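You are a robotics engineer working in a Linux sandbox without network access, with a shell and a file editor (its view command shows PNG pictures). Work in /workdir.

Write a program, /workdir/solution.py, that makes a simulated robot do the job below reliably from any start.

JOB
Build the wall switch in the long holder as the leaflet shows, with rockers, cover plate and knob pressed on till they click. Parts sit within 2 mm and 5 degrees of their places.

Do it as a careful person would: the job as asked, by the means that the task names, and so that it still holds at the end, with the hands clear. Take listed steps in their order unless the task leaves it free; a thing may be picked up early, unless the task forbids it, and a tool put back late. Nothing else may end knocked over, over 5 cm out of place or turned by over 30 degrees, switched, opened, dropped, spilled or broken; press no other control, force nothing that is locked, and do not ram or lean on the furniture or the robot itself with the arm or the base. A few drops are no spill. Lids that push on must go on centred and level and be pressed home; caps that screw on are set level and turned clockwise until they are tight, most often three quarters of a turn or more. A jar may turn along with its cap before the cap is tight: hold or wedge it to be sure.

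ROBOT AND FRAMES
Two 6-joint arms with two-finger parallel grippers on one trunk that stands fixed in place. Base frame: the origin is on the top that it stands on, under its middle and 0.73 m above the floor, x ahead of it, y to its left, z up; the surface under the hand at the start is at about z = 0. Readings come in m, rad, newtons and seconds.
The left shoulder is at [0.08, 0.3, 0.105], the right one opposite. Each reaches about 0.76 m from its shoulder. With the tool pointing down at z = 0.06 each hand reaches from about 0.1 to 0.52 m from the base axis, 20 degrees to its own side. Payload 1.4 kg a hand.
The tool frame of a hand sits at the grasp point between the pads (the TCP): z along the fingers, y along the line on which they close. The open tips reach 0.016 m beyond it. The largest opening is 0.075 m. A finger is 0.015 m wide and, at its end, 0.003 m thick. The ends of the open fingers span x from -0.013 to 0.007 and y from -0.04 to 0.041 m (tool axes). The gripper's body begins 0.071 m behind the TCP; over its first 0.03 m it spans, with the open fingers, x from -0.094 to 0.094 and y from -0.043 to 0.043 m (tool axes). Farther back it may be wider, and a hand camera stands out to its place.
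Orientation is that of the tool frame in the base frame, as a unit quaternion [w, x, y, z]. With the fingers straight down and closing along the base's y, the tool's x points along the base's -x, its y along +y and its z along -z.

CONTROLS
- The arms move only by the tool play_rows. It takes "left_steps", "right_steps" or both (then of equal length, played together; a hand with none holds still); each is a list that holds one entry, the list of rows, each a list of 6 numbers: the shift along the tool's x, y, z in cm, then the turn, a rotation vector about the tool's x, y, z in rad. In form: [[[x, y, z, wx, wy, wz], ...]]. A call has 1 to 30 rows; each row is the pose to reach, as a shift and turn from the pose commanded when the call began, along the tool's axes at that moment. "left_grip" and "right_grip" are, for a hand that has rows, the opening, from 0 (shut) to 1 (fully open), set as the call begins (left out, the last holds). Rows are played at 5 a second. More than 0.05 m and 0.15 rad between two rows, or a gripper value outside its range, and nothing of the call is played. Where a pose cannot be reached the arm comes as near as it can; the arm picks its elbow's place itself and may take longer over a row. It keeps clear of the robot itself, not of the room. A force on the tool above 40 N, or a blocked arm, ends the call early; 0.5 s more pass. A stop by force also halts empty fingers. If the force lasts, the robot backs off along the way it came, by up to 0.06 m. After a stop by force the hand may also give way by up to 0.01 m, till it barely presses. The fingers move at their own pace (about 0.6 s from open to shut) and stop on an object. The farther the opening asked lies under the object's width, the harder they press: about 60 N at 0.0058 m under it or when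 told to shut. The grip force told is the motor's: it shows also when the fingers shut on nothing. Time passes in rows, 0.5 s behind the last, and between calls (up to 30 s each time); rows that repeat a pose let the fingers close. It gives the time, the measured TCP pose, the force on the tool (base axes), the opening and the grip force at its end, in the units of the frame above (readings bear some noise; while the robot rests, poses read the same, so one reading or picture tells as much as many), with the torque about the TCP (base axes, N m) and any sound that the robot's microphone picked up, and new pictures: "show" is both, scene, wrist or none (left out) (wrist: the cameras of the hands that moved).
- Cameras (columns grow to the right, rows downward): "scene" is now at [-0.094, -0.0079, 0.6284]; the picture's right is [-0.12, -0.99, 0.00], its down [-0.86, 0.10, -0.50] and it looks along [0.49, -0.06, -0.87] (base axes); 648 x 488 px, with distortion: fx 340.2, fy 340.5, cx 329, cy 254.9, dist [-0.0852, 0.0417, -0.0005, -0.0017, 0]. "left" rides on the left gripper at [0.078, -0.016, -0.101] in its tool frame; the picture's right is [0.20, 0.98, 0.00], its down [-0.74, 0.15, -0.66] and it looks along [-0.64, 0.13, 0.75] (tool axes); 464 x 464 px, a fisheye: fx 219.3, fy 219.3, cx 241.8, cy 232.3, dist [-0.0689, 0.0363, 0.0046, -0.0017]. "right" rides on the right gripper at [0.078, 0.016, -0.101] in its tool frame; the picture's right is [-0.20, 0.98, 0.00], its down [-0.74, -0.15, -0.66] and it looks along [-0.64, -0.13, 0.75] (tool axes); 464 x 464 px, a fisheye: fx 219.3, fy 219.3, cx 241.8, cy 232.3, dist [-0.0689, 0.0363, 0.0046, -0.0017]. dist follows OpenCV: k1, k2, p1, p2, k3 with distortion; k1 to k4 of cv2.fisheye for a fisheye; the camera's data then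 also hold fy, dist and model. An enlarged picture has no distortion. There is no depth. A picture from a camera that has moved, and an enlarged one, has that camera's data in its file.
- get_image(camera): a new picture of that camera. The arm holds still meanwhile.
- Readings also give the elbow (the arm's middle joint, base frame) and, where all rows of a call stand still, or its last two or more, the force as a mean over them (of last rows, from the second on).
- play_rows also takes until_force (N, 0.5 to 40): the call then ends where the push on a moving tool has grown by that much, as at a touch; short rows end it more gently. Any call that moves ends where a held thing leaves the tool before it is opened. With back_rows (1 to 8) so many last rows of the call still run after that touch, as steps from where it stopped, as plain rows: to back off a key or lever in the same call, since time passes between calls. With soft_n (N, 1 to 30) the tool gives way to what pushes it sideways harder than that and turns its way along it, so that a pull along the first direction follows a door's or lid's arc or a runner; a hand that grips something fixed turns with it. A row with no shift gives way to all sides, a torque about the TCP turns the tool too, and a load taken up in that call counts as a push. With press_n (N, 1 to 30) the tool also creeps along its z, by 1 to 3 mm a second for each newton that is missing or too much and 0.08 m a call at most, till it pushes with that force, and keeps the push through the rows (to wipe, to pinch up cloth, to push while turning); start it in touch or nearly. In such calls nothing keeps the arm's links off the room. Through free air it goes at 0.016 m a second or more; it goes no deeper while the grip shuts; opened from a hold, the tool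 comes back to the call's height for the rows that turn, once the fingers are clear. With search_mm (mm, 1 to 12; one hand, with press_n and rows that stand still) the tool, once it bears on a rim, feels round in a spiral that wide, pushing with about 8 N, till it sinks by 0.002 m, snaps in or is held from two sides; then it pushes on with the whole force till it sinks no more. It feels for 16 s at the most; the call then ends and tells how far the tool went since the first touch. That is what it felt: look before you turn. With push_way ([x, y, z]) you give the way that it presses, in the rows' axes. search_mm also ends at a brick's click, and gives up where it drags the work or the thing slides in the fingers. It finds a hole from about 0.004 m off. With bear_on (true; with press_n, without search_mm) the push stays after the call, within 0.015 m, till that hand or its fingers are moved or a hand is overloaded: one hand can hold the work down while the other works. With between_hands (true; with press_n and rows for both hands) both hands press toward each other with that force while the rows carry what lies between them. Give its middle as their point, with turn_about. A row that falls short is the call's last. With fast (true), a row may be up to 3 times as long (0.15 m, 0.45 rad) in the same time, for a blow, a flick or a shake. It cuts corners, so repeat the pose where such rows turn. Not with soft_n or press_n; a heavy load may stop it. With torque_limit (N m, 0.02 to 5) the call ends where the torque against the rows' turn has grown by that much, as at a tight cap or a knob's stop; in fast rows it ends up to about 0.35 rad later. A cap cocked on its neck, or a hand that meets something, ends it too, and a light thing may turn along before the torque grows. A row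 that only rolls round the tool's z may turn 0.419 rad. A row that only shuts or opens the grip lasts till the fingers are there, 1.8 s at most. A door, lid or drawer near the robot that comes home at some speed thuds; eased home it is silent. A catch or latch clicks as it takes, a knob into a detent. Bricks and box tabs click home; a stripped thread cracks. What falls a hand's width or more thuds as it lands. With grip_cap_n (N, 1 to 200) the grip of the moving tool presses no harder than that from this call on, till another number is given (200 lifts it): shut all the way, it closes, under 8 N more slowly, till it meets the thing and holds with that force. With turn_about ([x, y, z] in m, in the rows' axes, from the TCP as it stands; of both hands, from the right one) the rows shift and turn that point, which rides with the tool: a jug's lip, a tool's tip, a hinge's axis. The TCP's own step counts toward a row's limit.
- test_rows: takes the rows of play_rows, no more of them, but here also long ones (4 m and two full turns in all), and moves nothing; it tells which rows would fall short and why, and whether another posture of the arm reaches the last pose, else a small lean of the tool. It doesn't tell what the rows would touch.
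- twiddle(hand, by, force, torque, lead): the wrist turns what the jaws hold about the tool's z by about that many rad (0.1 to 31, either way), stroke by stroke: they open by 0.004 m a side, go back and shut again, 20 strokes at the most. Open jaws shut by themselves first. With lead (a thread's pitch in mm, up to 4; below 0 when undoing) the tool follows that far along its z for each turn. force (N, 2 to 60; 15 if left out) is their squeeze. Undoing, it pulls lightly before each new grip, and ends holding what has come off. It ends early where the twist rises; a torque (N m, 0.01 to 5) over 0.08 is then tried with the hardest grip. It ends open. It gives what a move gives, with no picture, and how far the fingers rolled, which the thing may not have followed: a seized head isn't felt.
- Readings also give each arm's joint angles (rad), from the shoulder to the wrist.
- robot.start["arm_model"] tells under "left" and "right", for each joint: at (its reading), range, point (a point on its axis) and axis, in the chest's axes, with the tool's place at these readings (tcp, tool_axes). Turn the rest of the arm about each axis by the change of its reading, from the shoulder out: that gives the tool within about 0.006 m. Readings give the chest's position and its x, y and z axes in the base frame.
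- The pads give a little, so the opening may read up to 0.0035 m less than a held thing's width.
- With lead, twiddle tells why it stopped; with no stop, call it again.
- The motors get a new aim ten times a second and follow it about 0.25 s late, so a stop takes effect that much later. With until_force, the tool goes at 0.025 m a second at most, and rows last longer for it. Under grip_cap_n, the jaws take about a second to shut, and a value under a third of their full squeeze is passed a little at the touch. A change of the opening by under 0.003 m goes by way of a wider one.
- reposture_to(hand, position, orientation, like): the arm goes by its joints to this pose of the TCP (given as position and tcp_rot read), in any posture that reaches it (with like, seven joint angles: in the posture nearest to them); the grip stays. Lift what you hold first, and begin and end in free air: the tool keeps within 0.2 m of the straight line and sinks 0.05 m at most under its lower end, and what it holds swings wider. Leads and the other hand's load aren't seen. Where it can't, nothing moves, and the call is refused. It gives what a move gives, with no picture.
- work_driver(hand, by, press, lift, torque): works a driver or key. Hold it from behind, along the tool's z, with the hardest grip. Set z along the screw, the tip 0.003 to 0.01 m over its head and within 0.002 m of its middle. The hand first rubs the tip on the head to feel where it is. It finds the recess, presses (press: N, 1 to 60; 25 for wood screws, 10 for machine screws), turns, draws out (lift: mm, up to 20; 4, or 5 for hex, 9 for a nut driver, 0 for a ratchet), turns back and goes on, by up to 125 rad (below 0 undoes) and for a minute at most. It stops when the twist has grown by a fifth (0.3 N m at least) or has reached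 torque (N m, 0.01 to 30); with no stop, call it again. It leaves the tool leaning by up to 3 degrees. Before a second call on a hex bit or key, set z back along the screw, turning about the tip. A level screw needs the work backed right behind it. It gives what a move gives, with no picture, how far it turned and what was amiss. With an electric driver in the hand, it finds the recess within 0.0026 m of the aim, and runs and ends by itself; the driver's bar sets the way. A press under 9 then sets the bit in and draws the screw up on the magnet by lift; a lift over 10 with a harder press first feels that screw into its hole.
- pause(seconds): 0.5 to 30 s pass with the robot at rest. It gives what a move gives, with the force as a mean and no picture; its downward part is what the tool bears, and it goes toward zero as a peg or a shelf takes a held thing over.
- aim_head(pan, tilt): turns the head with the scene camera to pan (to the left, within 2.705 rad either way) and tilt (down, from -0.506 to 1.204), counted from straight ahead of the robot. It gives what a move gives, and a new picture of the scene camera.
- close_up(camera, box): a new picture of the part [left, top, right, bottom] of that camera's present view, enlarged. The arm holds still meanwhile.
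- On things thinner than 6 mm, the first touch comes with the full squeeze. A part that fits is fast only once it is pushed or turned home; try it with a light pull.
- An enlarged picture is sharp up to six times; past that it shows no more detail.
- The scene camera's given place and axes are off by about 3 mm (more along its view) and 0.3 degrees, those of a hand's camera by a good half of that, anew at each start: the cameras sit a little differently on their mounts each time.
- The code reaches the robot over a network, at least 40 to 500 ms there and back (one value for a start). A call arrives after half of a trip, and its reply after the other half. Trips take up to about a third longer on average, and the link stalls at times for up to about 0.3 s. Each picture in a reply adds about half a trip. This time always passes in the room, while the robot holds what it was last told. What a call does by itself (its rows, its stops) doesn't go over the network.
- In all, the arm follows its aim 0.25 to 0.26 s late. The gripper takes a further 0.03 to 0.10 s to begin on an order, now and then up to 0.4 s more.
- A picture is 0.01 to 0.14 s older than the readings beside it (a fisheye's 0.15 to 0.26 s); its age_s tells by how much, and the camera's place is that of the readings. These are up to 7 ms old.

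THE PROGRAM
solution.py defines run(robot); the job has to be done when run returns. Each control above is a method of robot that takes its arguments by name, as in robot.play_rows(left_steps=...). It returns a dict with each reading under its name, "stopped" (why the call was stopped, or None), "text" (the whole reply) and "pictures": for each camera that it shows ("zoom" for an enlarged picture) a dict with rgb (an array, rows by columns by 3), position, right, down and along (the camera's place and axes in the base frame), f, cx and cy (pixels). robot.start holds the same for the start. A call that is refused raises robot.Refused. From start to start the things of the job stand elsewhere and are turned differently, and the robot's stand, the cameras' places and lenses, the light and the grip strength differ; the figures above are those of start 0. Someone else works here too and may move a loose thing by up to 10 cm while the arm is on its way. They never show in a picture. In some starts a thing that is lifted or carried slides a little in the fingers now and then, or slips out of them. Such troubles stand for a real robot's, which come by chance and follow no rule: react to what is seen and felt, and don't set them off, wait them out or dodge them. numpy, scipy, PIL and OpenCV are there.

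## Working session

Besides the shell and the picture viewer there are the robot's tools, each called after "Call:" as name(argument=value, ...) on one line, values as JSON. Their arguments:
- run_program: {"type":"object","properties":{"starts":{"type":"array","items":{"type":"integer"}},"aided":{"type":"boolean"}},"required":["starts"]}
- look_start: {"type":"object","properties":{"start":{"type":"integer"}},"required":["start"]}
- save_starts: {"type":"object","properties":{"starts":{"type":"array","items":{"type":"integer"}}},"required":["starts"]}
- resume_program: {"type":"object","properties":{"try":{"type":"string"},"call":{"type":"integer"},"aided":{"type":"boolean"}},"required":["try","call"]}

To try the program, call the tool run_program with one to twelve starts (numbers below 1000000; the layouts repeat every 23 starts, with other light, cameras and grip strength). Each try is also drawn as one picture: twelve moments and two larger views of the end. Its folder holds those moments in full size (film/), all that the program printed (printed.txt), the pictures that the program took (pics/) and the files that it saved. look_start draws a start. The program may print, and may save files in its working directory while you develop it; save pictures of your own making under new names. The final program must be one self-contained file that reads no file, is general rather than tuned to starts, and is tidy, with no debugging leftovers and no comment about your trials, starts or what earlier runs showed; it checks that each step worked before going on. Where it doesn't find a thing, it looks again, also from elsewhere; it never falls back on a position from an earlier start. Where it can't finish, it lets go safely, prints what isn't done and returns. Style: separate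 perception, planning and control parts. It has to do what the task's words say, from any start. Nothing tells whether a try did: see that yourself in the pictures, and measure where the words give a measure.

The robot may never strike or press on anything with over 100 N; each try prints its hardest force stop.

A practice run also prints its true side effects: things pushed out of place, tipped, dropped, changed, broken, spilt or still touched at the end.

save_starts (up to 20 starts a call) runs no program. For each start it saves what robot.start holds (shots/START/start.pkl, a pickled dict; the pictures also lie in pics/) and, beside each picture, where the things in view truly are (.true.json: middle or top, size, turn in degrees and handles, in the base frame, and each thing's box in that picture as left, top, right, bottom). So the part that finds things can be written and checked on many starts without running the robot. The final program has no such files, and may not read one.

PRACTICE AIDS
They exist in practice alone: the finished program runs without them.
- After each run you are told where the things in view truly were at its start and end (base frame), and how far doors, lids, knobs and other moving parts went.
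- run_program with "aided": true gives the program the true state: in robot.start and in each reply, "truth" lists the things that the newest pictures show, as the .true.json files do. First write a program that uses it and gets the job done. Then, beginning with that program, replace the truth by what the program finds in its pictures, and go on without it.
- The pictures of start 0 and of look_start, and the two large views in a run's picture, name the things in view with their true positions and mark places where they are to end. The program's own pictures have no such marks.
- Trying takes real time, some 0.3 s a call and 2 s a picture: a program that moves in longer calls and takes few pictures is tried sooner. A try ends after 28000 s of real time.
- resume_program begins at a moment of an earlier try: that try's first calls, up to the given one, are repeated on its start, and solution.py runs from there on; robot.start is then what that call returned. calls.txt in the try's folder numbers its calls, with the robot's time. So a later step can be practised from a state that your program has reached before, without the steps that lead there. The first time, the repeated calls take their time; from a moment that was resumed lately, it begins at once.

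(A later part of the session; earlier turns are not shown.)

Call:
run_program(starts=[105,106,107,108,109,110,111,112,113,114,119,125])

```text
start 105: the program ran to its end; ended at 791 s after 365 calls; force stops 0; side effects: none; picture: runs/034_start105/film.png
truly, at the start (base frame, m): switch frame middle [0.24, 0.355, 0.006], turned 24.0 degrees; switch body middle [0.213, 0.079, 0.01], turned 15.0 degrees; contact slider middle [0.229, 0.144, 0.006], turned 131.0 degrees; switch body middle [0.218, -0.019, 0.01], turned -167.0 degrees; contact slider middle [0.216, -0.109, 0.006], turned -149.0 degrees; switch body middle [0.413, -0.282, 0.01], turned 60.0 degrees; contact slider middle [0.301, -0.176, 0.006], turned -96.0 degrees; dimmer module middle [0.132, -0.124, 0.015], turned -171.0 degrees; red rocker middle [0.319, -0.27, 0.006], turned 64.0 degrees; white rocker middle [0.359, 0.223, 0.006], turned 147.0 degrees; white rocker middle [0.213, -0.246, 0.006], turned 73.0 degrees; cover plate middle [0.387, 0.335, 0.004], turned 82.0 degrees; dimmer knob middle [0.414, 0.111, 0.008], turned 103.0 degrees; contact deck middle [0.37, -0.37, 0.008], turned -85.0 degrees; contact deck middle [0.465, -0.37, 0.008], turned -96.0 degrees; wall switch leaflet middle [0.562, 0.204, 0.133], turned -92.0 degrees
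truly, at the end (base frame, m): switch frame middle [0.315, 0.095, 0.017], turned -90.0 degrees; switch body middle [0.314, 0.108, 0.024], turned -90.0 degrees; dimmer module middle [0.314, 0.058, 0.029], turned 90.0 degrees; red rocker middle [0.315, 0.133, 0.039], turned 90.0 degrees; white rocker middle [0.314, 0.108, 0.039], turned 90.0 degrees; white rocker middle [0.315, 0.083, 0.039], turned 89.0 degrees; cover plate middle [0.315, 0.095, 0.027], turned 90.0 degrees; dimmer knob middle [0.314, 0.058, 0.042], turned 132.0 degrees; rear plate middle [0.275, -0.49, 0.041], turned -86.0 degrees; contact deck middle [0.275, -0.37, 0.008], turned -93.0 degrees; front plate middle [0.37, -0.49, 0.009], turned -95.0 degrees; contact deck middle [0.37, -0.37, 0.008], turned -85.0 degrees; marking plate middle [0.465, -0.49, 0.004], turned -83.0 degrees; contact deck middle [0.465, -0.37, 0.008], turned -96.0 degrees
The wall switch is built.

start 106: the program ran to its end; ended at 662 s after 312 calls; force stops 0; side effects: none; picture: runs/034_start106/film.png
truly, at the start (base frame, m): switch frame middle [0.263, 0.203, 0.006], turned -89.0 degrees; switch body middle [0.186, 0.166, 0.01], turned 57.0 degrees; contact slider middle [0.174, 0.064, 0.006], turned 159.0 degrees; switch body middle [0.18, -0.047, 0.01], turned -23.0 degrees; contact slider middle [0.219, 0.013, 0.006], turned -44.0 degrees; switch body middle [0.291, -0.136, 0.01], turned -55.0 degrees; contact slider middle [0.439, -0.25, 0.006], turned -97.0 degrees; dimmer module middle [0.328, -0.208, 0.015], turned 138.0 degrees; red rocker middle [0.44, -0.082, 0.006], turned -32.0 degrees; white rocker middle [0.366, -0.146, 0.006], turned -152.0 degrees; white rocker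 middle [0.346, -0.287, 0.006], turned 100.0 degrees; cover plate middle [0.384, 0.154, 0.004], turned -26.0 degrees; dimmer knob middle [0.177, 0.022, 0.008], turned 99.0 degrees; contact deck middle [0.37, -0.47, 0.008], turned -85.0 degrees; contact deck middle [0.465, -0.47, 0.008], turned -96.0 degrees; contact deck middle [0.275, -0.47, 0.008], turned -93.0 degrees
truly, at the end (base frame, m): switch frame middle [0.315, -0.005, 0.017], turned -90.0 degrees; switch body middle [0.316, -0.017, 0.024], turned 90.0 degrees; dimmer module middle [0.316, -0.042, 0.029], turned -90.0 degrees; red rocker middle [0.315, 0.033, 0.039], turned 90.0 degrees; white rocker middle [0.315, 0.008, 0.039], turned -90.0 degrees; white rocker middle [0.316, -0.017, 0.039], turned -90.0 degrees; cover plate middle [0.315, -0.005, 0.027], turned -90.0 degrees; dimmer knob middle [0.316, -0.042, 0.042], turned 10.0 degrees; contact deck middle [0.275, -0.47, 0.008], turned -93.0 degrees; rear plate middle [0.275, -0.59, 0.041], turned -86.0 degrees; contact deck middle [0.37, -0.47, 0.008], turned -85.0 degrees; front plate middle [0.37, -0.59, 0.009], turned -95.0 degrees; contact deck middle [0.465, -0.47, 0.008], turned -96.0 degrees; marking plate middle [0.465, -0.59, 0.004], turned -83.0 degrees
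The wall switch is built.

start 107: the program ran to its end; ended at 671 s after 366 calls; force stops 0; side effects: none; picture: runs/034_start107/film.png
truly, at the start (base frame, m): switch frame middle [0.187, 0.405, 0.006], turned 31.0 degrees; switch body middle [0.186, 0.127, 0.01], turned 78.0 degrees; contact slider middle [0.198, 0.318, 0.006], turned 3.0 degrees; switch body middle [0.145, -0.13, 0.01], turned -87.0 degrees; contact slider middle [0.249, 0.05, 0.006], turned -156.0 degrees; switch body middle [0.434, 0.247, 0.01], turned 93.0 degrees; contact slider middle [0.171, -0.066, 0.006], turned -100.0 degrees; dimmer module middle [0.452, -0.105, 0.015], turned 113.0 degrees; red rocker middle [0.352, 0.003, 0.006], turned 2.0 degrees; white rocker middle [0.356, 0.072, 0.006], turned 91.0 degrees; white rocker middle [0.429, 0.095, 0.006], turned -160.0 degrees; cover plate middle [0.364, 0.413, 0.004], turned 101.0 degrees; dimmer knob middle [0.289, -0.119, 0.008], turned -3.0 degrees; contact deck middle [0.37, -0.27, 0.008], turned -85.0 degrees; contact deck middle [0.465, -0.27, 0.008], turned -96.0 degrees; front plate middle [0.37, -0.39, 0.009], turned -95.0 degrees
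truly, at the end (base frame, m): switch frame middle [0.315, 0.195, 0.017], turned 90.0 degrees; switch body middle [0.314, 0.232, 0.024], turned -90.0 degrees; dimmer module middle [0.315, 0.158, 0.029], turned 90.0 degrees; red rocker middle [0.314, 0.232, 0.039], turned 89.0 degrees; white rocker middle [0.314, 0.207, 0.039], turned -90.0 degrees; white rocker middle [0.315, 0.182, 0.039], turned 90.0 degrees; cover plate middle [0.315, 0.195, 0.027], turned -90.0 degrees; dimmer knob middle [0.315, 0.158, 0.042], turned -64.0 degrees; rear plate middle [0.275, -0.39, 0.041], turned -86.0 degrees; contact deck middle [0.275, -0.27, 0.008], turned -93.0 degrees; front plate middle [0.37, -0.39, 0.009], turned -95.0 degrees; contact deck middle [0.37, -0.27, 0.008], turned -85.0 degrees; marking plate middle [0.465, -0.39, 0.004], turned -83.0 degrees; flat spindle middle [0.455, -0.68, 0.048], turned -90.0 degrees
contact slider: the contact slider is not where it was seen
The wall switch is built.

start 108: the program ran to its end; ended at 823 s after 400 calls; force stops 0; side effects: none; picture: runs/034_start108/film.png
truly, at the start (base frame, m): switch frame middle [0.198, 0.376, 0.006], turned 89.0 degrees; switch body middle [0.142, 0.22, 0.01], turned -111.0 degrees; contact slider middle [0.281, 0.062, 0.006], turned -43.0 degrees; switch body middle [0.38, -0.181, 0.01], turned 150.0 degrees; contact slider middle [0.33, 0.056, 0.006], turned -93.0 degrees; switch body middle [0.098, -0.034, 0.01], turned 53.0 degrees; contact slider middle [0.279, 0.349, 0.006], turned -14.0 degrees; dimmer module middle [0.219, -0.122, 0.015], turned -88.0 degrees; red rocker middle [0.098, 0.094, 0.006], turned 141.0 degrees; white rocker middle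 [0.27, -0.186, 0.006], turned 82.0 degrees; white rocker middle [0.18, 0.153, 0.006], turned -108.0 degrees; cover plate middle [0.294, 0.525, 0.004], turned -95.0 degrees; dimmer knob middle [0.425, 0.052, 0.008], turned -112.0 degrees; contact deck middle [0.37, -0.27, 0.008], turned -85.0 degrees; contact deck middle [0.465, -0.27, 0.008], turned -96.0 degrees; front plate middle [0.37, -0.39, 0.009], turned -95.0 degrees
truly, at the end (base frame, m): switch frame middle [0.315, 0.195, 0.017], turned 90.0 degrees; switch body middle [0.314, 0.183, 0.024], turned 90.0 degrees; contact slider middle [0.314, 0.208, 0.034], turned 180.0 degrees; contact slider middle [0.314, 0.183, 0.034], turned 0.0 degrees; switch body middle [0.314, 0.208, 0.024], turned -90.0 degrees; contact slider middle [0.314, 0.232, 0.034], turned 0.0 degrees; dimmer module middle [0.314, 0.158, 0.029], turned -90.0 degrees; red rocker middle [0.314, 0.233, 0.039], turned -91.0 degrees; white rocker middle [0.314, 0.183, 0.039], turned 90.0 degrees; white rocker middle [0.314, 0.208, 0.039], turned 90.0 degrees; cover plate middle [0.315, 0.195, 0.027], turned -90.0 degrees; dimmer knob middle [0.314, 0.158, 0.042], turned -111.0 degrees; rear plate middle [0.275, -0.39, 0.041], turned -86.0 degrees; contact deck middle [0.275, -0.27, 0.008], turned -93.0 degrees; front plate middle [0.37, -0.39, 0.009], turned -95.0 degrees; contact deck middle [0.37, -0.27, 0.008], turned -85.0 degrees
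The wall switch is built.

start 109: the program ran to its end; ended at 732 s after 326 calls; force stops 0; side effects: none; picture: runs/034_start109/film.png
truly, at the start (base frame, m): switch frame middle [0.301, 0.341, 0.006], turned 83.0 degrees; switch body middle [0.173, -0.08, 0.01], turned 131.0 degrees; contact slider middle [0.373, 0.006, 0.006], turned -42.0 degrees; switch body middle [0.302, -0.154, 0.01], turned -27.0 degrees; contact slider middle [0.409, -0.207, 0.006], turned -82.0 degrees; switch body middle [0.432, -0.152, 0.01], turned 62.0 degrees; contact slider middle [0.419, 0.053, 0.006], turned -90.0 degrees; dimmer module middle [0.403, 0.116, 0.015], turned -178.0 degrees; red rocker middle [0.232, -0.037, 0.006], turned -170.0 degrees; white rocker middle [0.194, -0.138, 0.006], turned -5.0 degrees; white rocker middle [0.431, -0.039, 0.006], turned -60.0 degrees; cover plate middle [0.196, 0.198, 0.004], turned 67.0 degrees; dimmer knob middle [0.356, -0.119, 0.008], turned 139.0 degrees; contact deck middle [0.37, -0.32, 0.008], turned -85.0 degrees; contact deck middle [0.465, -0.32, 0.008], turned -96.0 degrees; contact deck middle [0.275, -0.32, 0.008], turned -93.0 degrees
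truly, at the end (base frame, m): switch frame middle [0.315, 0.145, 0.017], turned 90.0 degrees; contact slider middle [0.315, 0.183, 0.034], turned 180.0 degrees; switch body middle [0.315, 0.133, 0.024], turned 90.0 degrees; contact slider middle [0.315, 0.158, 0.034], turned 180.0 degrees; dimmer module middle [0.315, 0.108, 0.029], turned 90.0 degrees; red rocker middle [0.315, 0.183, 0.039], turned 90.0 degrees; white rocker middle [0.315, 0.158, 0.039], turned 90.0 degrees; white rocker middle [0.315, 0.133, 0.039], turned -89.0 degrees; cover plate middle [0.315, 0.145, 0.027], turned 90.0 degrees; dimmer knob middle [0.315, 0.108, 0.042], turned -72.0 degrees; rear plate middle [0.275, -0.44, 0.041], turned -86.0 degrees; contact deck middle [0.275, -0.32, 0.008], turned -93.0 degrees; front plate middle [0.37, -0.44, 0.009], turned -95.0 degrees; contact deck middle [0.37, -0.32, 0.008], turned -85.0 degrees; marking plate middle [0.465, -0.44, 0.004], turned -83.0 degrees; contact deck middle [0.465, -0.32, 0.008], turned -96.0 degrees
The wall switch is built.

start 110: the program ran to its end; ended at 783 s after 354 calls; force stops 0; side effects: none; picture: runs/034_start110/film.png
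truly, at the start (base frame, m): switch frame middle [0.223, 0.241, 0.006], turned 102.0 degrees; switch body middle [0.322, -0.193, 0.01], turned 160.0 degrees; contact slider middle [0.399, -0.204, 0.006], turned 52.0 degrees; switch body middle [0.184, 0.117, 0.01], turned 117.0 degrees; contact slider middle [0.367, -0.36, 0.006], turned 146.0 degrees; switch body middle [0.207, -0.315, 0.01], turned 35.0 degrees; contact slider middle [0.113, -0.036, 0.006], turned 52.0 degrees; dimmer module middle [0.473, -0.384, 0.015], turned -99.0 degrees; red rocker middle [0.404, -0.092, 0.006], turned -29.0 degrees; white rocker middle [0.227, -0.237, 0.006], turned -52.0 degrees; white rocker middle [0.363, -0.287, 0.006], turned 69.0 degrees; cover plate middle [0.371, 0.304, 0.004], turned -172.0 degrees; dimmer knob middle [0.239, 0.089, 0.008], turned 114.0 degrees; contact deck middle [0.37, -0.47, 0.008], turned -85.0 degrees; contact deck middle [0.465, -0.47, 0.008], turned -96.0 degrees; contact deck middle [0.275, -0.47, 0.008], turned -93.0 degrees
truly, at the end (base frame, m): switch frame middle [0.315, -0.005, 0.017], turned 90.0 degrees; switch body middle [0.315, -0.018, 0.024], turned 90.0 degrees; dimmer module middle [0.315, -0.043, 0.029], turned -90.0 degrees; red rocker middle [0.315, 0.032, 0.039], turned 90.0 degrees; white rocker middle [0.315, 0.007, 0.039], turned 90.0 degrees; white rocker middle [0.315, -0.018, 0.039], turned 90.0 degrees; cover plate middle [0.315, -0.005, 0.027], turned 90.0 degrees; dimmer knob middle [0.315, -0.043, 0.042], turned -127.0 degrees; contact deck middle [0.275, -0.47, 0.008], turned -93.0 degrees; rear plate middle [0.275, -0.59, 0.041], turned -86.0 degrees; contact deck middle [0.37, -0.47, 0.008], turned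 -85.0 degrees; front plate middle [0.37, -0.59, 0.009], turned -95.0 degrees; contact deck middle [0.465, -0.47, 0.008], turned -96.0 degrees; marking plate middle [0.465, -0.59, 0.004], turned -83.0 degrees
The wall switch is built.

start 111: the program ran to its end; ended at 1594 s after 549 calls; force stops 0; side effects: none; picture: runs/034_start111/film.png
truly, at the start (base frame, m): switch frame middle [0.2, 0.485, 0.006], turned -31.0 degrees; switch body middle [0.45, 0.246, 0.01], turned -140.0 degrees; contact slider middle [0.104, -0.013, 0.006], turned 21.0 degrees; switch body middle [0.567, -0.103, 0.01], turned -123.0 degrees; contact slider middle [0.224, 0.139, 0.006], turned -84.0 degrees; switch body middle [0.45, 0.128, 0.01], turned -24.0 degrees; contact slider middle [0.327, -0.177, 0.006], turned -146.0 degrees; dimmer module middle [0.111, 0.039, 0.015], turned -124.0 degrees; red rocker middle [0.206, 0.291, 0.006], turned -100.0 degrees; white rocker middle [0.33, 0.02, 0.006], turned 72.0 degrees; white rocker middle [0.399, 0.232, 0.006], turned 8.0 degrees; cover plate middle [0.355, 0.505, 0.004], turned -133.0 degrees; dimmer knob middle [0.226, -0.087, 0.008], turned 173.0 degrees; contact deck middle [0.37, -0.27, 0.008], turned -85.0 degrees; contact deck middle [0.465, -0.27, 0.008], turned -96.0 degrees; front plate middle [0.37, -0.39, 0.009], turned -95.0 degrees
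truly, at the end (base frame, m): switch frame middle [0.315, 0.195, 0.017], turned 90.0 degrees; switch body middle [0.314, 0.207, 0.024], turned 90.0 degrees; switch body middle [0.314, 0.182, 0.024], turned -90.0 degrees; switch body middle [0.314, 0.232, 0.024], turned 90.0 degrees; dimmer module middle [0.315, 0.157, 0.029], turned -90.0 degrees; red rocker middle [0.314, 0.232, 0.039], turned 90.0 degrees; white rocker middle [0.314, 0.182, 0.039], turned 90.0 degrees; white rocker middle [0.314, 0.207, 0.039], turned 90.0 degrees; cover plate middle [0.315, 0.195, 0.027], turned -90.0 degrees; dimmer knob middle [0.315, 0.157, 0.042], turned -93.0 degrees; rear plate middle [0.275, -0.39, 0.041], turned -86.0 degrees; contact deck middle [0.275, -0.27, 0.008], turned -93.0 degrees; front plate middle [0.37, -0.39, 0.009], turned -95.0 degrees; contact deck middle [0.37, -0.27, 0.008], turned -85.0 degrees; marking plate middle [0.465, -0.39, 0.004], turned -83.0 degrees; flat spindle middle [0.455, -0.68, 0.048], turned -90.0 degrees
switch body: the right arm was stopped: stopped in row 11 (right hand): the held thing left the tool; the commanded pose is now the measured one
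switch body: the switch body lies otherwise than it seemed
switch body: the left arm was stopped: stopped in row 5 (left hand): the held thing left the tool; the commanded pose is now the measured one
switch body: the switch body lies otherwise than it seemed
switch body: the switch body lies otherwise than it seemed
switch body: the switch body lies otherwise than it seemed
switch body: the switch body lies otherwise than it seemed
switch body: the switch body is not in the fingers
switch body: the right arm was stopped: it has no room there
switch body: the left arm was stopped: it has no room there
The wall switch is built.

start 112: the program ran to its end; ended at 700 s after 352 calls; force stops 0; side effects: none; picture: runs/034_start112/film.png
truly, at the start (base frame, m): switch frame middle [0.161, 0.079, 0.006], turned -7.0 degrees; switch body middle [0.2, -0.166, 0.01], turned -163.0 degrees; contact slider middle [0.406, 0.175, 0.006], turned -173.0 degrees; switch body middle [0.35, -0.054, 0.01], turned 27.0 degrees; contact slider middle [0.426, 0.027, 0.006], turned 73.0 degrees; switch body middle [0.432, -0.202, 0.01], turned 49.0 degrees; contact slider middle [0.353, -0.219, 0.006], turned -158.0 degrees; dimmer module middle [0.253, -0.058, 0.015], turned 11.0 degrees; red rocker middle [0.149, -0.211, 0.006], turned 16.0 degrees; white rocker middle [0.118, -0.009, 0.006], turned 65.0 degrees; white rocker middle [0.42, 0.127, 0.006], turned -57.0 degrees; cover plate middle [0.353, 0.303, 0.004], turned 147.0 degrees; dimmer knob middle [0.178, -0.005, 0.008], turned 100.0 degrees; contact deck middle [0.37, -0.37, 0.008], turned -85.0 degrees; contact deck middle [0.465, -0.37, 0.008], turned -96.0 degrees; contact deck middle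 [0.275, -0.37, 0.008], turned -93.0 degrees
truly, at the end (base frame, m): switch frame middle [0.315, 0.095, 0.017], turned 90.0 degrees; switch body middle [0.316, 0.107, 0.024], turned -90.0 degrees; contact slider middle [0.316, 0.131, 0.034], turned 180.0 degrees; contact slider middle [0.316, 0.107, 0.034], turned 0.0 degrees; dimmer module middle [0.316, 0.057, 0.029], turned 90.0 degrees; red rocker middle [0.316, 0.132, 0.039], turned -90.0 degrees; white rocker middle [0.315, 0.082, 0.039], turned 91.0 degrees; white rocker middle [0.316, 0.107, 0.039], turned -90.0 degrees; cover plate middle [0.315, 0.095, 0.027], turned 90.0 degrees; dimmer knob middle [0.316, 0.057, 0.042], turned -169.0 degrees; rear plate middle [0.275, -0.49, 0.041], turned -86.0 degrees; contact deck middle [0.275, -0.37, 0.008], turned -93.0 degrees; front plate middle [0.37, -0.49, 0.009], turned -95.0 degrees; contact deck middle [0.37, -0.37, 0.008], turned -85.0 degrees; marking plate middle [0.465, -0.49, 0.004], turned -83.0 degrees; contact deck middle [0.465, -0.37, 0.008], turned -96.0 degrees
The wall switch is built.

start 113: the program ran to its end; ended at 681 s after 360 calls; force stops 0; side effects: none; picture: runs/034_start113/film.png
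truly, at the start (base frame, m): switch frame middle [0.093, 0.093, 0.006], turned -179.0 degrees; switch body middle [0.452, -0.449, 0.01], turned 79.0 degrees; contact slider middle [0.155, -0.044, 0.006], turned -99.0 degrees; switch body middle [0.175, -0.441, 0.01], turned -145.0 degrees; switch body middle [0.214, -0.014, 0.01], turned -145.0 degrees; contact slider middle [0.409, -0.327, 0.006], turned -72.0 degrees; dimmer module middle [0.299, -0.371, 0.015], turned 8.0 degrees; red rocker middle [0.317, -0.252, 0.006], turned 85.0 degrees; white rocker middle [0.243, -0.209, 0.006], turned -158.0 degrees; white rocker middle [0.16, -0.217, 0.006], turned -138.0 degrees; cover plate middle [0.374, 0.183, 0.004], turned -135.0 degrees; dimmer knob middle [0.205, -0.135, 0.008], turned -27.0 degrees; wall switch leaflet middle [0.568, -0.122, 0.133], turned -85.0 degrees; contact deck middle [0.37, -0.57, 0.008], turned -85.0 degrees; contact deck middle [0.465, -0.57, 0.008], turned -96.0 degrees; contact deck middle [0.275, -0.57, 0.008], turned -93.0 degrees
truly, at the end (base frame, m): switch frame middle [0.315, -0.105, 0.017], turned -90.0 degrees; switch body middle [0.316, -0.118, 0.024], turned -90.0 degrees; dimmer module middle [0.316, -0.143, 0.029], turned 90.0 degrees; red rocker middle [0.316, -0.068, 0.039], turned -90.0 degrees; white rocker middle [0.316, -0.093, 0.039], turned -91.0 degrees; white rocker middle [0.316, -0.118, 0.039], turned -90.0 degrees; cover plate middle [0.315, -0.105, 0.027], turned 90.0 degrees; dimmer knob middle [0.316, -0.143, 0.042], turned 124.0 degrees; contact deck middle [0.275, -0.57, 0.008], turned -93.0 degrees; rear plate middle [0.275, -0.69, 0.041], turned -86.0 degrees; contact deck middle [0.37,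 -0.57, 0.008], turned -85.0 degrees; front plate middle [0.37, -0.69, 0.009], turned -95.0 degrees; contact deck middle [0.465, -0.57, 0.008], turned -96.0 degrees; marking plate middle [0.465, -0.69, 0.004], turned -83.0 degrees
dimmer module: the dimmer module is not where it was seen
The wall switch is built.

start 114: the program ran to its end; ended at 849 s after 374 calls; force stops 0; side effects: none; picture: runs/034_start114/film.png
truly, at the start (base frame, m): switch frame middle [0.232, 0.34, 0.006], turned -25.0 degrees; switch body middle [0.205, 0.082, 0.01], turned 16.0 degrees; contact slider middle [0.203, 0.011, 0.006], turned 76.0 degrees; switch body middle [0.107, 0.055, 0.01], turned -71.0 degrees; contact slider middle [0.315, 0.008, 0.006], turned -155.0 degrees; switch body middle [0.527, -0.075, 0.01], turned -104.0 degrees; contact slider middle [0.347, -0.086, 0.006], turned 33.0 degrees; dimmer module middle [0.171, 0.142, 0.015], turned -159.0 degrees; red rocker middle [0.292, -0.201, 0.006], turned -105.0 degrees; white rocker middle [0.283, -0.092, 0.006], turned -108.0 degrees; white rocker middle [0.445, 0.017, 0.006], turned 170.0 degrees; cover plate middle [0.385, 0.419, 0.004], turned -52.0 degrees; dimmer knob middle [0.1, -0.117, 0.008], turned -3.0 degrees; contact deck middle [0.37, -0.32, 0.008], turned -85.0 degrees; contact deck middle [0.465, -0.32, 0.008], turned -96.0 degrees; contact deck middle [0.275, -0.32, 0.008], turned -93.0 degrees
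truly, at the end (base frame, m): switch frame middle [0.315, 0.145, 0.017], turned -90.0 degrees; switch body middle [0.314, 0.158, 0.024], turned -90.0 degrees; contact slider middle [0.314, 0.183, 0.034], turned 0.0 degrees; switch body middle [0.314, 0.133, 0.024], turned -90.0 degrees; dimmer module middle [0.315, 0.108, 0.029], turned -90.0 degrees; red rocker middle [0.314, 0.183, 0.039], turned -90.0 degrees; white rocker middle [0.314, 0.158, 0.039], turned -90.0 degrees; white rocker middle [0.314, 0.133, 0.039], turned 91.0 degrees; cover plate middle [0.315, 0.145, 0.027], turned -90.0 degrees; dimmer knob middle [0.315, 0.108, 0.042], turned 85.0 degrees; rear plate middle [0.275, -0.44, 0.041], turned -86.0 degrees; contact deck middle [0.275, -0.32, 0.008], turned -93.0 degrees; front plate middle [0.37, -0.44, 0.009], turned -95.0 degrees; contact deck middle [0.37, -0.32, 0.008], turned -85.0 degrees; marking plate middle [0.465, -0.44, 0.004], turned -83.0 degrees; contact deck middle [0.465, -0.32, 0.008], turned -96.0 degrees
contact slider: the contact slider is not where it was seen
The wall switch is built.

start 119: the program ran to its end; ended at 1040 s after 405 calls; force stops 0; side effects: none; picture: runs/034_start119/film.png
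truly, at the start (base frame, m): switch frame middle [0.14, 0.178, 0.006], turned -17.0 degrees; switch body middle [0.262, 0.17, 0.01], turned 40.0 degrees; contact slider middle [0.348, -0.103, 0.006], turned -108.0 degrees; switch body middle [0.036, -0.17, 0.01], turned -76.0 degrees; contact slider middle [0.41, -0.041, 0.006], turned 165.0 degrees; switch body middle [0.266, -0.104, 0.01], turned -91.0 degrees; contact slider middle [0.408, -0.24, 0.006], turned 167.0 degrees; dimmer module middle [0.145, -0.017, 0.015], turned 71.0 degrees; red rocker middle [0.198, 0.055, 0.006], turned -60.0 degrees; white rocker middle [0.45, 0.056, 0.006], turned -79.0 degrees; white rocker middle [0.474, -0.321, 0.006], turned 132.0 degrees; cover plate middle [0.382, 0.27, 0.004], turned -28.0 degrees; dimmer knob middle [0.465, -0.266, 0.008], turned -157.0 degrees; contact deck middle [0.37, -0.42, 0.008], turned -85.0 degrees; contact deck middle [0.465, -0.42, 0.008], turned -96.0 degrees; contact deck middle [0.275, -0.42, 0.008], turned -93.0 degrees
truly, at the end (base frame, m): switch frame middle [0.315, 0.045, 0.017], turned -90.0 degrees; switch body middle [0.316, 0.083, 0.024], turned 90.0 degrees; switch body middle [0.316, 0.033, 0.024], turned -90.0 degrees; contact slider middle [0.316, 0.033, 0.034], turned -180.0 degrees; dimmer module middle [0.316, 0.008, 0.029], turned 90.0 degrees; red rocker middle [0.316, 0.083, 0.039], turned -90.0 degrees; white rocker middle [0.316, 0.033, 0.039], turned -90.0 degrees; white rocker middle [0.316, 0.058, 0.039], turned -90.0 degrees; cover plate middle [0.315, 0.045, 0.027], turned -90.0 degrees; dimmer knob middle [0.316, 0.008, 0.042], turned -97.0 degrees; rear plate middle [0.275, -0.54, 0.041], turned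 -86.0 degrees; contact deck middle [0.275, -0.42, 0.008], turned -93.0 degrees; front plate middle [0.37, -0.54, 0.009], turned -95.0 degrees; contact deck middle [0.37, -0.42, 0.008], turned -85.0 degrees; contact deck middle [0.465, -0.42, 0.008], turned -96.0 degrees; marking plate middle [0.465, -0.54, 0.004], turned -83.0 degrees
switch frame: the switch frame has shifted too far in the fingers
switch frame: the left arm was stopped: stopped in row 7 (left hand): the held thing left the tool; the commanded pose is now the measured one
The wall switch is built.

start 125: the program ran to its end; ended at 747 s after 363 calls; force stops 0; side effects: none; picture: runs/034_start125/film.png
truly, at the start (base frame, m): switch frame middle [0.179, 0.03, 0.006], turned -127.0 degrees; switch body middle [0.199, -0.174, 0.01], turned -171.0 degrees; contact slider middle [0.231, -0.228, 0.006], turned -10.0 degrees; switch body middle [0.197, -0.078, 0.01], turned 89.0 degrees; contact slider middle [0.105, -0.163, 0.006], turned 115.0 degrees; switch body middle [0.413, -0.198, 0.01], turned 136.0 degrees; contact slider middle [0.356, 0.011, 0.006], turned 144.0 degrees; dimmer module middle [0.072, -0.441, 0.015], turned 113.0 degrees; red rocker middle [0.314, -0.403, 0.006], turned 42.0 degrees; white rocker middle [0.277, -0.28, 0.006], turned 123.0 degrees; white rocker middle [0.55, -0.419, 0.006], turned -170.0 degrees; cover plate middle [0.231, 0.187, 0.004], turned 7.0 degrees; dimmer knob middle [0.408, -0.388, 0.008], turned -114.0 degrees; contact deck middle [0.37, -0.57, 0.008], turned -85.0 degrees; contact deck middle [0.465, -0.57, 0.008], turned -96.0 degrees; wall switch leaflet middle [0.61, -0.07, 0.133], turned -88.0 degrees
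truly, at the end (base frame, m): switch frame middle [0.315, -0.105, 0.017], turned -90.0 degrees; switch body middle [0.315, -0.117, 0.024], turned 90.0 degrees; contact slider middle [0.315, -0.092, 0.034], turned 180.0 degrees; dimmer module middle [0.316, -0.142, 0.029], turned -90.0 degrees; red rocker middle [0.315, -0.068, 0.039], turned 89.0 degrees; white rocker middle [0.315, -0.092, 0.039], turned -91.0 degrees; white rocker middle [0.315, -0.117, 0.039], turned -90.0 degrees; cover plate middle [0.315, -0.105, 0.027], turned -90.0 degrees; dimmer knob middle [0.316, -0.142, 0.042], turned 94.0 degrees; contact deck middle [0.275, -0.57, 0.008], turned -93.0 degrees; rear plate middle [0.275, -0.69, 0.041], turned -86.0 degrees; contact deck middle [0.37, -0.57, 0.008], turned -85.0 degrees; front plate middle [0.37, -0.69, 0.009], turned -95.0 degrees; contact deck middle [0.465, -0.57, 0.008], turned -96.0 degrees; marking plate middle [0.465, -0.69, 0.004], turned -83.0 degrees
The wall switch is built.
```

```bash
cd /workdir; grep -v "watch\|locate\|CONFIRM\|PUSH\|find \[" runs/034_start111/log.txt | cut -c1-210 | sed -n 1,110p
```

```text
2 1.8 fingers left None [ 79.73 -16.94 -99.58] [0.98]
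4 4.5 fingers right None [  79.27   16.43 -101.55] [0.93]
6 7.0 holder [313.09 195.35 -89.9 ]
7 7.0 leaflet [-81.74 193.07   5.97] [0.79, 0.64, 0.84, 0.49]
7 7.0 rest left [0.09 0.5  0.15]
7 7.0 rest right [ 0.09 -0.5   0.15]
33 72.1 HEAD SCAN 12 ['plate 351,504 0.84', 'body 448,129 1.00', 'body 564,-101 0.99', 'body 448,246 0.98', 'red 205,291 0.96', 'whi 397,232 0.93', 'module 111,39 0.91', 'knob 225,-86 0.93', 'whi 329,21 0.82', 
35 78.9 wake left err [-2.8  0.6 -1.  -2.   0.1  3.6] [0.92]
37 84.3 SEARCHED 13 missing []
37 84.3 == 1 switch frame
37 84.3 LEG left frame 208,484 0.91 turn 0 lean -0 cant 0 open 70 cost 0.0 0.2s
46 106.8   got 53.3 hold [ 1.5 -0.   1.   0.  -0.1 -0. ] err [-4.8  3.6 -0.3 -1.   1.3  3.5]
48 113.6   bring [0.97] hold [ 1.6  0.2  0.9  0.2 -0.2 -0. ]
59 131.9 == 2 switch body
59 131.9 LEG left body 448,129 1.00 turn -0 lean 8 cant 0 open 56 cost 0.6 0.3s
67 150.9   got 39.3 hold [-1.2 -0.   0.1  0.   0.2  0. ] err [-0.5 -1.5 -0.8 -2.3 -0.2  3.7]
69 155.7   bring [1.0] hold [-1.3  0.1  0.3  0.2  0.1  0.1]
78 171.3 == 3 switch body
78 171.3 LEG left body 448,246 0.98 turn 180 lean 16 cant 0 open 56 cost 1.6 0.1s
88 192.3   got 39.2 hold [ 0.3  0.   0.   0.  -0.   0. ] err [ 2.1 -0.3 -2.7 -0.7 -1.9  3.3]
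90 197.5   bring [0.93] hold [-1.  -0.2 -3.8 -0.   5.9  0. ]
99 213.1 == 4 switch body
99 213.1 LEG right body 564,-101 0.99 turn -177 lean 22 cant -7 open 56 cost 7.9 RELAY [220.   0.   0.] 5.7s
103 235.3 wake right err [  7.4 -13.2   1.7   1.5   4.1   0.2] [0.94]
113 257.6   got 40.0 hold [-2.  -1.5  1.1 -7.   0.3 -0. ] err [11.   2.5  2.6 -2.   4.5  0.8]
114 260.6    # stopped in row 11 (right hand): the held thing left the tool; the commanded pose is now the measured one stopped in row 11 (right hand): the held thing left the tool; the commanded pose is now th
115 262.8 !! SETBACK in bring : the right arm was stopped: stopped in row 11 (right hand): the held thing left the tool; the commanded pose is now the measured one []
120 275.1    tumbled head body/side 393,-70,-20 0.77 merit 98 11s
121 275.1    tumbled head body/inv 395,-70,-21 0.88 merit 104 12s
123 275.1    tumbled head body/side 393,-70,-20 0.77 merit 97 7s
124 275.1    tumbled head body/side 393,-70,-19 0.76 merit 94 9s
130 346.4    tumbled hand body/side 388,-72,160 0.79 merit 118 12s
130 346.4    tumbled hand body/side 388,-72,160 0.79 merit 118 10s
130 346.4 HUNTED ['body/side 388,-72,160 0.79'] truth []
130 346.4 LEG left body/side 388,-72,160 0.79 turn -0 lean 45 cant 0 open 56 cost 0.8 0.0s
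134 385.5    tumbled hand body/side 395,-74,-20 0.75 merit 100 11s
134 385.5    tumbled hand body/side 395,-74,-20 0.75 merit 100 11s
134 385.5 !! SETBACK in reconsider : the switch body lies otherwise than it seemed []
134 385.5 LEG right body/side 395,-74,-20 0.75 turn 180 lean -0 cant 0 open 56 cost 4.3 RELAY [220.   0.  60.] 1.9s
138 427.3    tumbled hand body/side 391,-71,-20 0.76 merit 98 11s
138 427.3    tumbled hand body/side 391,-71,-20 0.76 merit 98 8s
145 459.0   got 39.5 hold [-0.2  0.   0.2 -0.  -0.1 -0. ] err [-3.3 -9.4  1.2  4.2  2.   0.5]
147 463.8   bring [0.71, 0.73, 0.78] hold [-0.4  0.1 -0.1  0.  -0.1 -0.2]
152 474.1   set down []
152 474.1 LEG left body/side 220,-1,60 1.00 turn 180 lean -35 cant 0 open 56 cost 0.8 0.0s
156 489.4    tumbled hand body/side 213,-1,-119 0.98 merit 97 9s
156 489.4    tumbled hand body/side 213,0,61 0.99 merit 97 9s
167 524.0   got 39.4 hold [ 0.2  0.   0.3  0.  -0.   0. ] err [-0.6  2.4  5.9  0.8 -1.7  4.3]
167 524.0   park  [200. 221.   2.   8.   8. -90.] lean 45
169 535.5    # stopped in row 5 (left hand): the held thing left the tool; the commanded pose is now the measured one stopped in row 5 (left hand): the held thing left the tool; the commanded pose is now the me
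170 537.7 !! SETBACK in bring : the left arm was stopped: stopped in row 5 (left hand): the held thing left the tool; the commanded pose is now the measured one []
176 549.0    tumbled head body 147,283 0.99 merit 337 9s
177 549.0    tumbled head body 147,283 0.99 merit 334 9s
185 622.0    tumbled hand body 144,284 0.99 merit 269 7s
185 622.0    tumbled hand body 144,284 0.99 merit 268 7s
185 622.0 HUNTED ['body 144,284 0.99'] truth []
185 622.0 LEG right body 144,284 0.99 turn -86 lean -32 cant 7 open 38 cost 11.9 RELAY [ 220.    0. -150.] 6.5s
190 663.6    tumbled hand body 151,293 z9 t12 0.96 merit 211 8s
190 663.6    tumbled hand body 151,293 z10 t12 0.97 merit 212 8s
190 663.6 !! SETBACK in reconsider : the switch body lies otherwise than it seemed []
190 663.6 LEG right body 151,293 z10 t12 0.97 turn 90 lean -32 cant 0 open 38 cost 12.0 RELAY [220.   0.  30.] 6.3s
192 689.5    tumbled hand body 148,289 z6 t4 0.99 merit 196 7s
192 689.5    tumbled hand body 147,290 z6 t3 1.00 merit 198 7s
192 689.5 !! SETBACK in reconsider : the switch body lies otherwise than it seemed []
192 689.5 LEG right body 147,290 z6 t3 1.00 turn -86 lean -32 cant 7 open 38 cost 12.4 RELAY [ 220.    0. -150.] 6.0s
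194 713.8    tumbled hand body 148,291 z7 t4 1.00 merit 194 8s
194 713.8    tumbled hand body 152,293 z10 t14 0.96 merit 206 8s
194 713.8 !! SETBACK in reconsider : the switch body lies otherwise than it seemed []
194 713.8 LEG right body 152,293 z10 t14 0.96 turn 90 lean -32 cant 0 open 38 cost 14.3 RELAY [220.   0.  30.] 6.9s
196 740.7    tumbled hand body 148,291 z6 t4 0.99 merit 195 8s
196 740.7    tumbled hand body 148,291 z6 t4 1.00 merit 197 8s
196 740.7 !! SETBACK in reconsider : the switch body lies otherwise than it seemed []
196 740.7 LEG right body 148,291 z6 t4 1.00 turn -86 lean -32 cant 7 open 38 cost 11.5 RELAY [ 220.    0. -150.] 6.8s
198 766.4    tumbled hand body 152,292 z9 t13 0.95 merit 197 8s
198 766.4    tumbled hand body 152,292 z9 t13 0.95 merit 197 7s
213 804.8 !! SETBACK in fetch : the switch body is not in the fingers []
216 811.6    #  right hand out of reach, approached as far as the arm can: row 14 (row 14: joint 4 at its end (1 is at the shoulder); short by 0.019 m and 0.017 rad)
217 813.9 !! SETBACK in hunt : the right arm was stopped: it has no room there []
217 813.9 LEG None 0.0s
238 855.6 HEAD SCAN 10 ['plate 351,504 0.95', 'body 151,284 1.00', 'red 206,299 0.96', 'whi 397,232 0.93', 'knob 226,-86 0.94', 'module 111,39 0.90', 'whi 329,21 0.83', 'slider 105,-13 0.85', 'slider 223,140 0.
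238 855.6 SEARCHED 10 missing []
238 855.6 LEG left body 151,284 1.00 turn 180 lean -22 cant 0 open 49 cost 11.9 RELAY [220.   0.  30.] 5.7s
239 866.1    #  left hand out of reach, approached as far as the arm can: row 10 (row 10: the arm would meet the robot's body; short by 0.016 m and 0.07 rad)
240 867.9 !! SETBACK in fetch : the left arm was stopped: it has no room there []
240 867.9 LEG left body 151,284 1.00 turn 82 lean -21 cant -20 open 38 cost 13.2 RELAY [220.   0.  90.] 6.4s
241 879.2    #  left hand out of reach, approached as far as the arm can: row 20 (row 20: joint 4 at its end (1 is at the shoulder); short by 0.008 m and 0.035 rad)
242 879.2    tumbled hand body 149,287 0.94 merit 187 8s
242 879.2    tumbled hand body 149,287 0.92 merit 181 7s
251 908.2   got 21.1 hold [-4.3 -1.3  1.  -0.2 19.6  0. ] err [-0.   6.3  1.6 -3.2  1.3  2.8]
253 912.6   bring [0.83] hold [-4.7  0.1 -0.6  0.3 18.5 -0.6]
258 922.8   set down []
258 922.8 LEG left body 218,-0 1.00 turn 0 lean -0 cant 0 open 56 cost 0.0 0.2s
261 931.1    tumbled hand body 222,2 0.93 merit 214 10s
261 931.1    tumbled hand body 222,2 0.93 merit 213 9s
268 961.7   got 39.3 hold [ 0.4 -0.  -0.5  0.   0.   0. ] err [-4.4  0.8  1.4 -2.7  0.2  3.6]
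270 965.3   bring [0.93] hold [-0.1  0.1 -0.1  0.1  0.8  0.1]
279 981.1 == 5 dimmer module
279 981.1 LEG right module 111,39 0.90 turn 90 lean -0 cant 0 open 38 cost 4.2 RELAY [220.   0.  60.] 4.2s
290 1015.3   got 21.0 hold [ 0.   1.2 -0.4  0.   0.   0. ] err [-20.4  -4.8   7.1   3.1  -3.7  -0. ]
292 1018.0   bring [0.96] hold [ 0.3  0.8 -0.2 -0.6 -0.2  0.1]
297 1028.1   set down []
297 1028.1 LEG left module 221,0 1.00 turn 0 lean -0 cant 0 open 56 cost 0.0 0.1s
308 1060.0   got 39.3 hold [ 1.  -0.  -0.8 -0.   0.6 -0. ] err [-1.1  2.2  0.4 -2.1  2.9  3.7]
310 1063.0   bring [0.97] hold [ 0.5  0.1  0.4 -0.2 -0.2 -0.2]
323 1085.6 == 6 contact slider
323 1085.6 LEG left slider 223,140 0.82 turn 180 lean -0 cant 0 open 44 cost 0.0 0.4s
333 1106.8   got 26.9 hold [ 1.5  0.   0.5  0.  -0.3  0. ] err [ 0.1  0.5  2.4 -1.1 -1.8  3.5]
335 1111.5   bring [0.96] hold [ 0.6 -0.1 -0.   0.1  4.8 -0.1]
346 1130.6 == 7 contact slider
346 1130.6 LEG left slider 105,-13 0.85 turn -0 lean 8 cant 0 open 44 cost 2.6 0.2s
```

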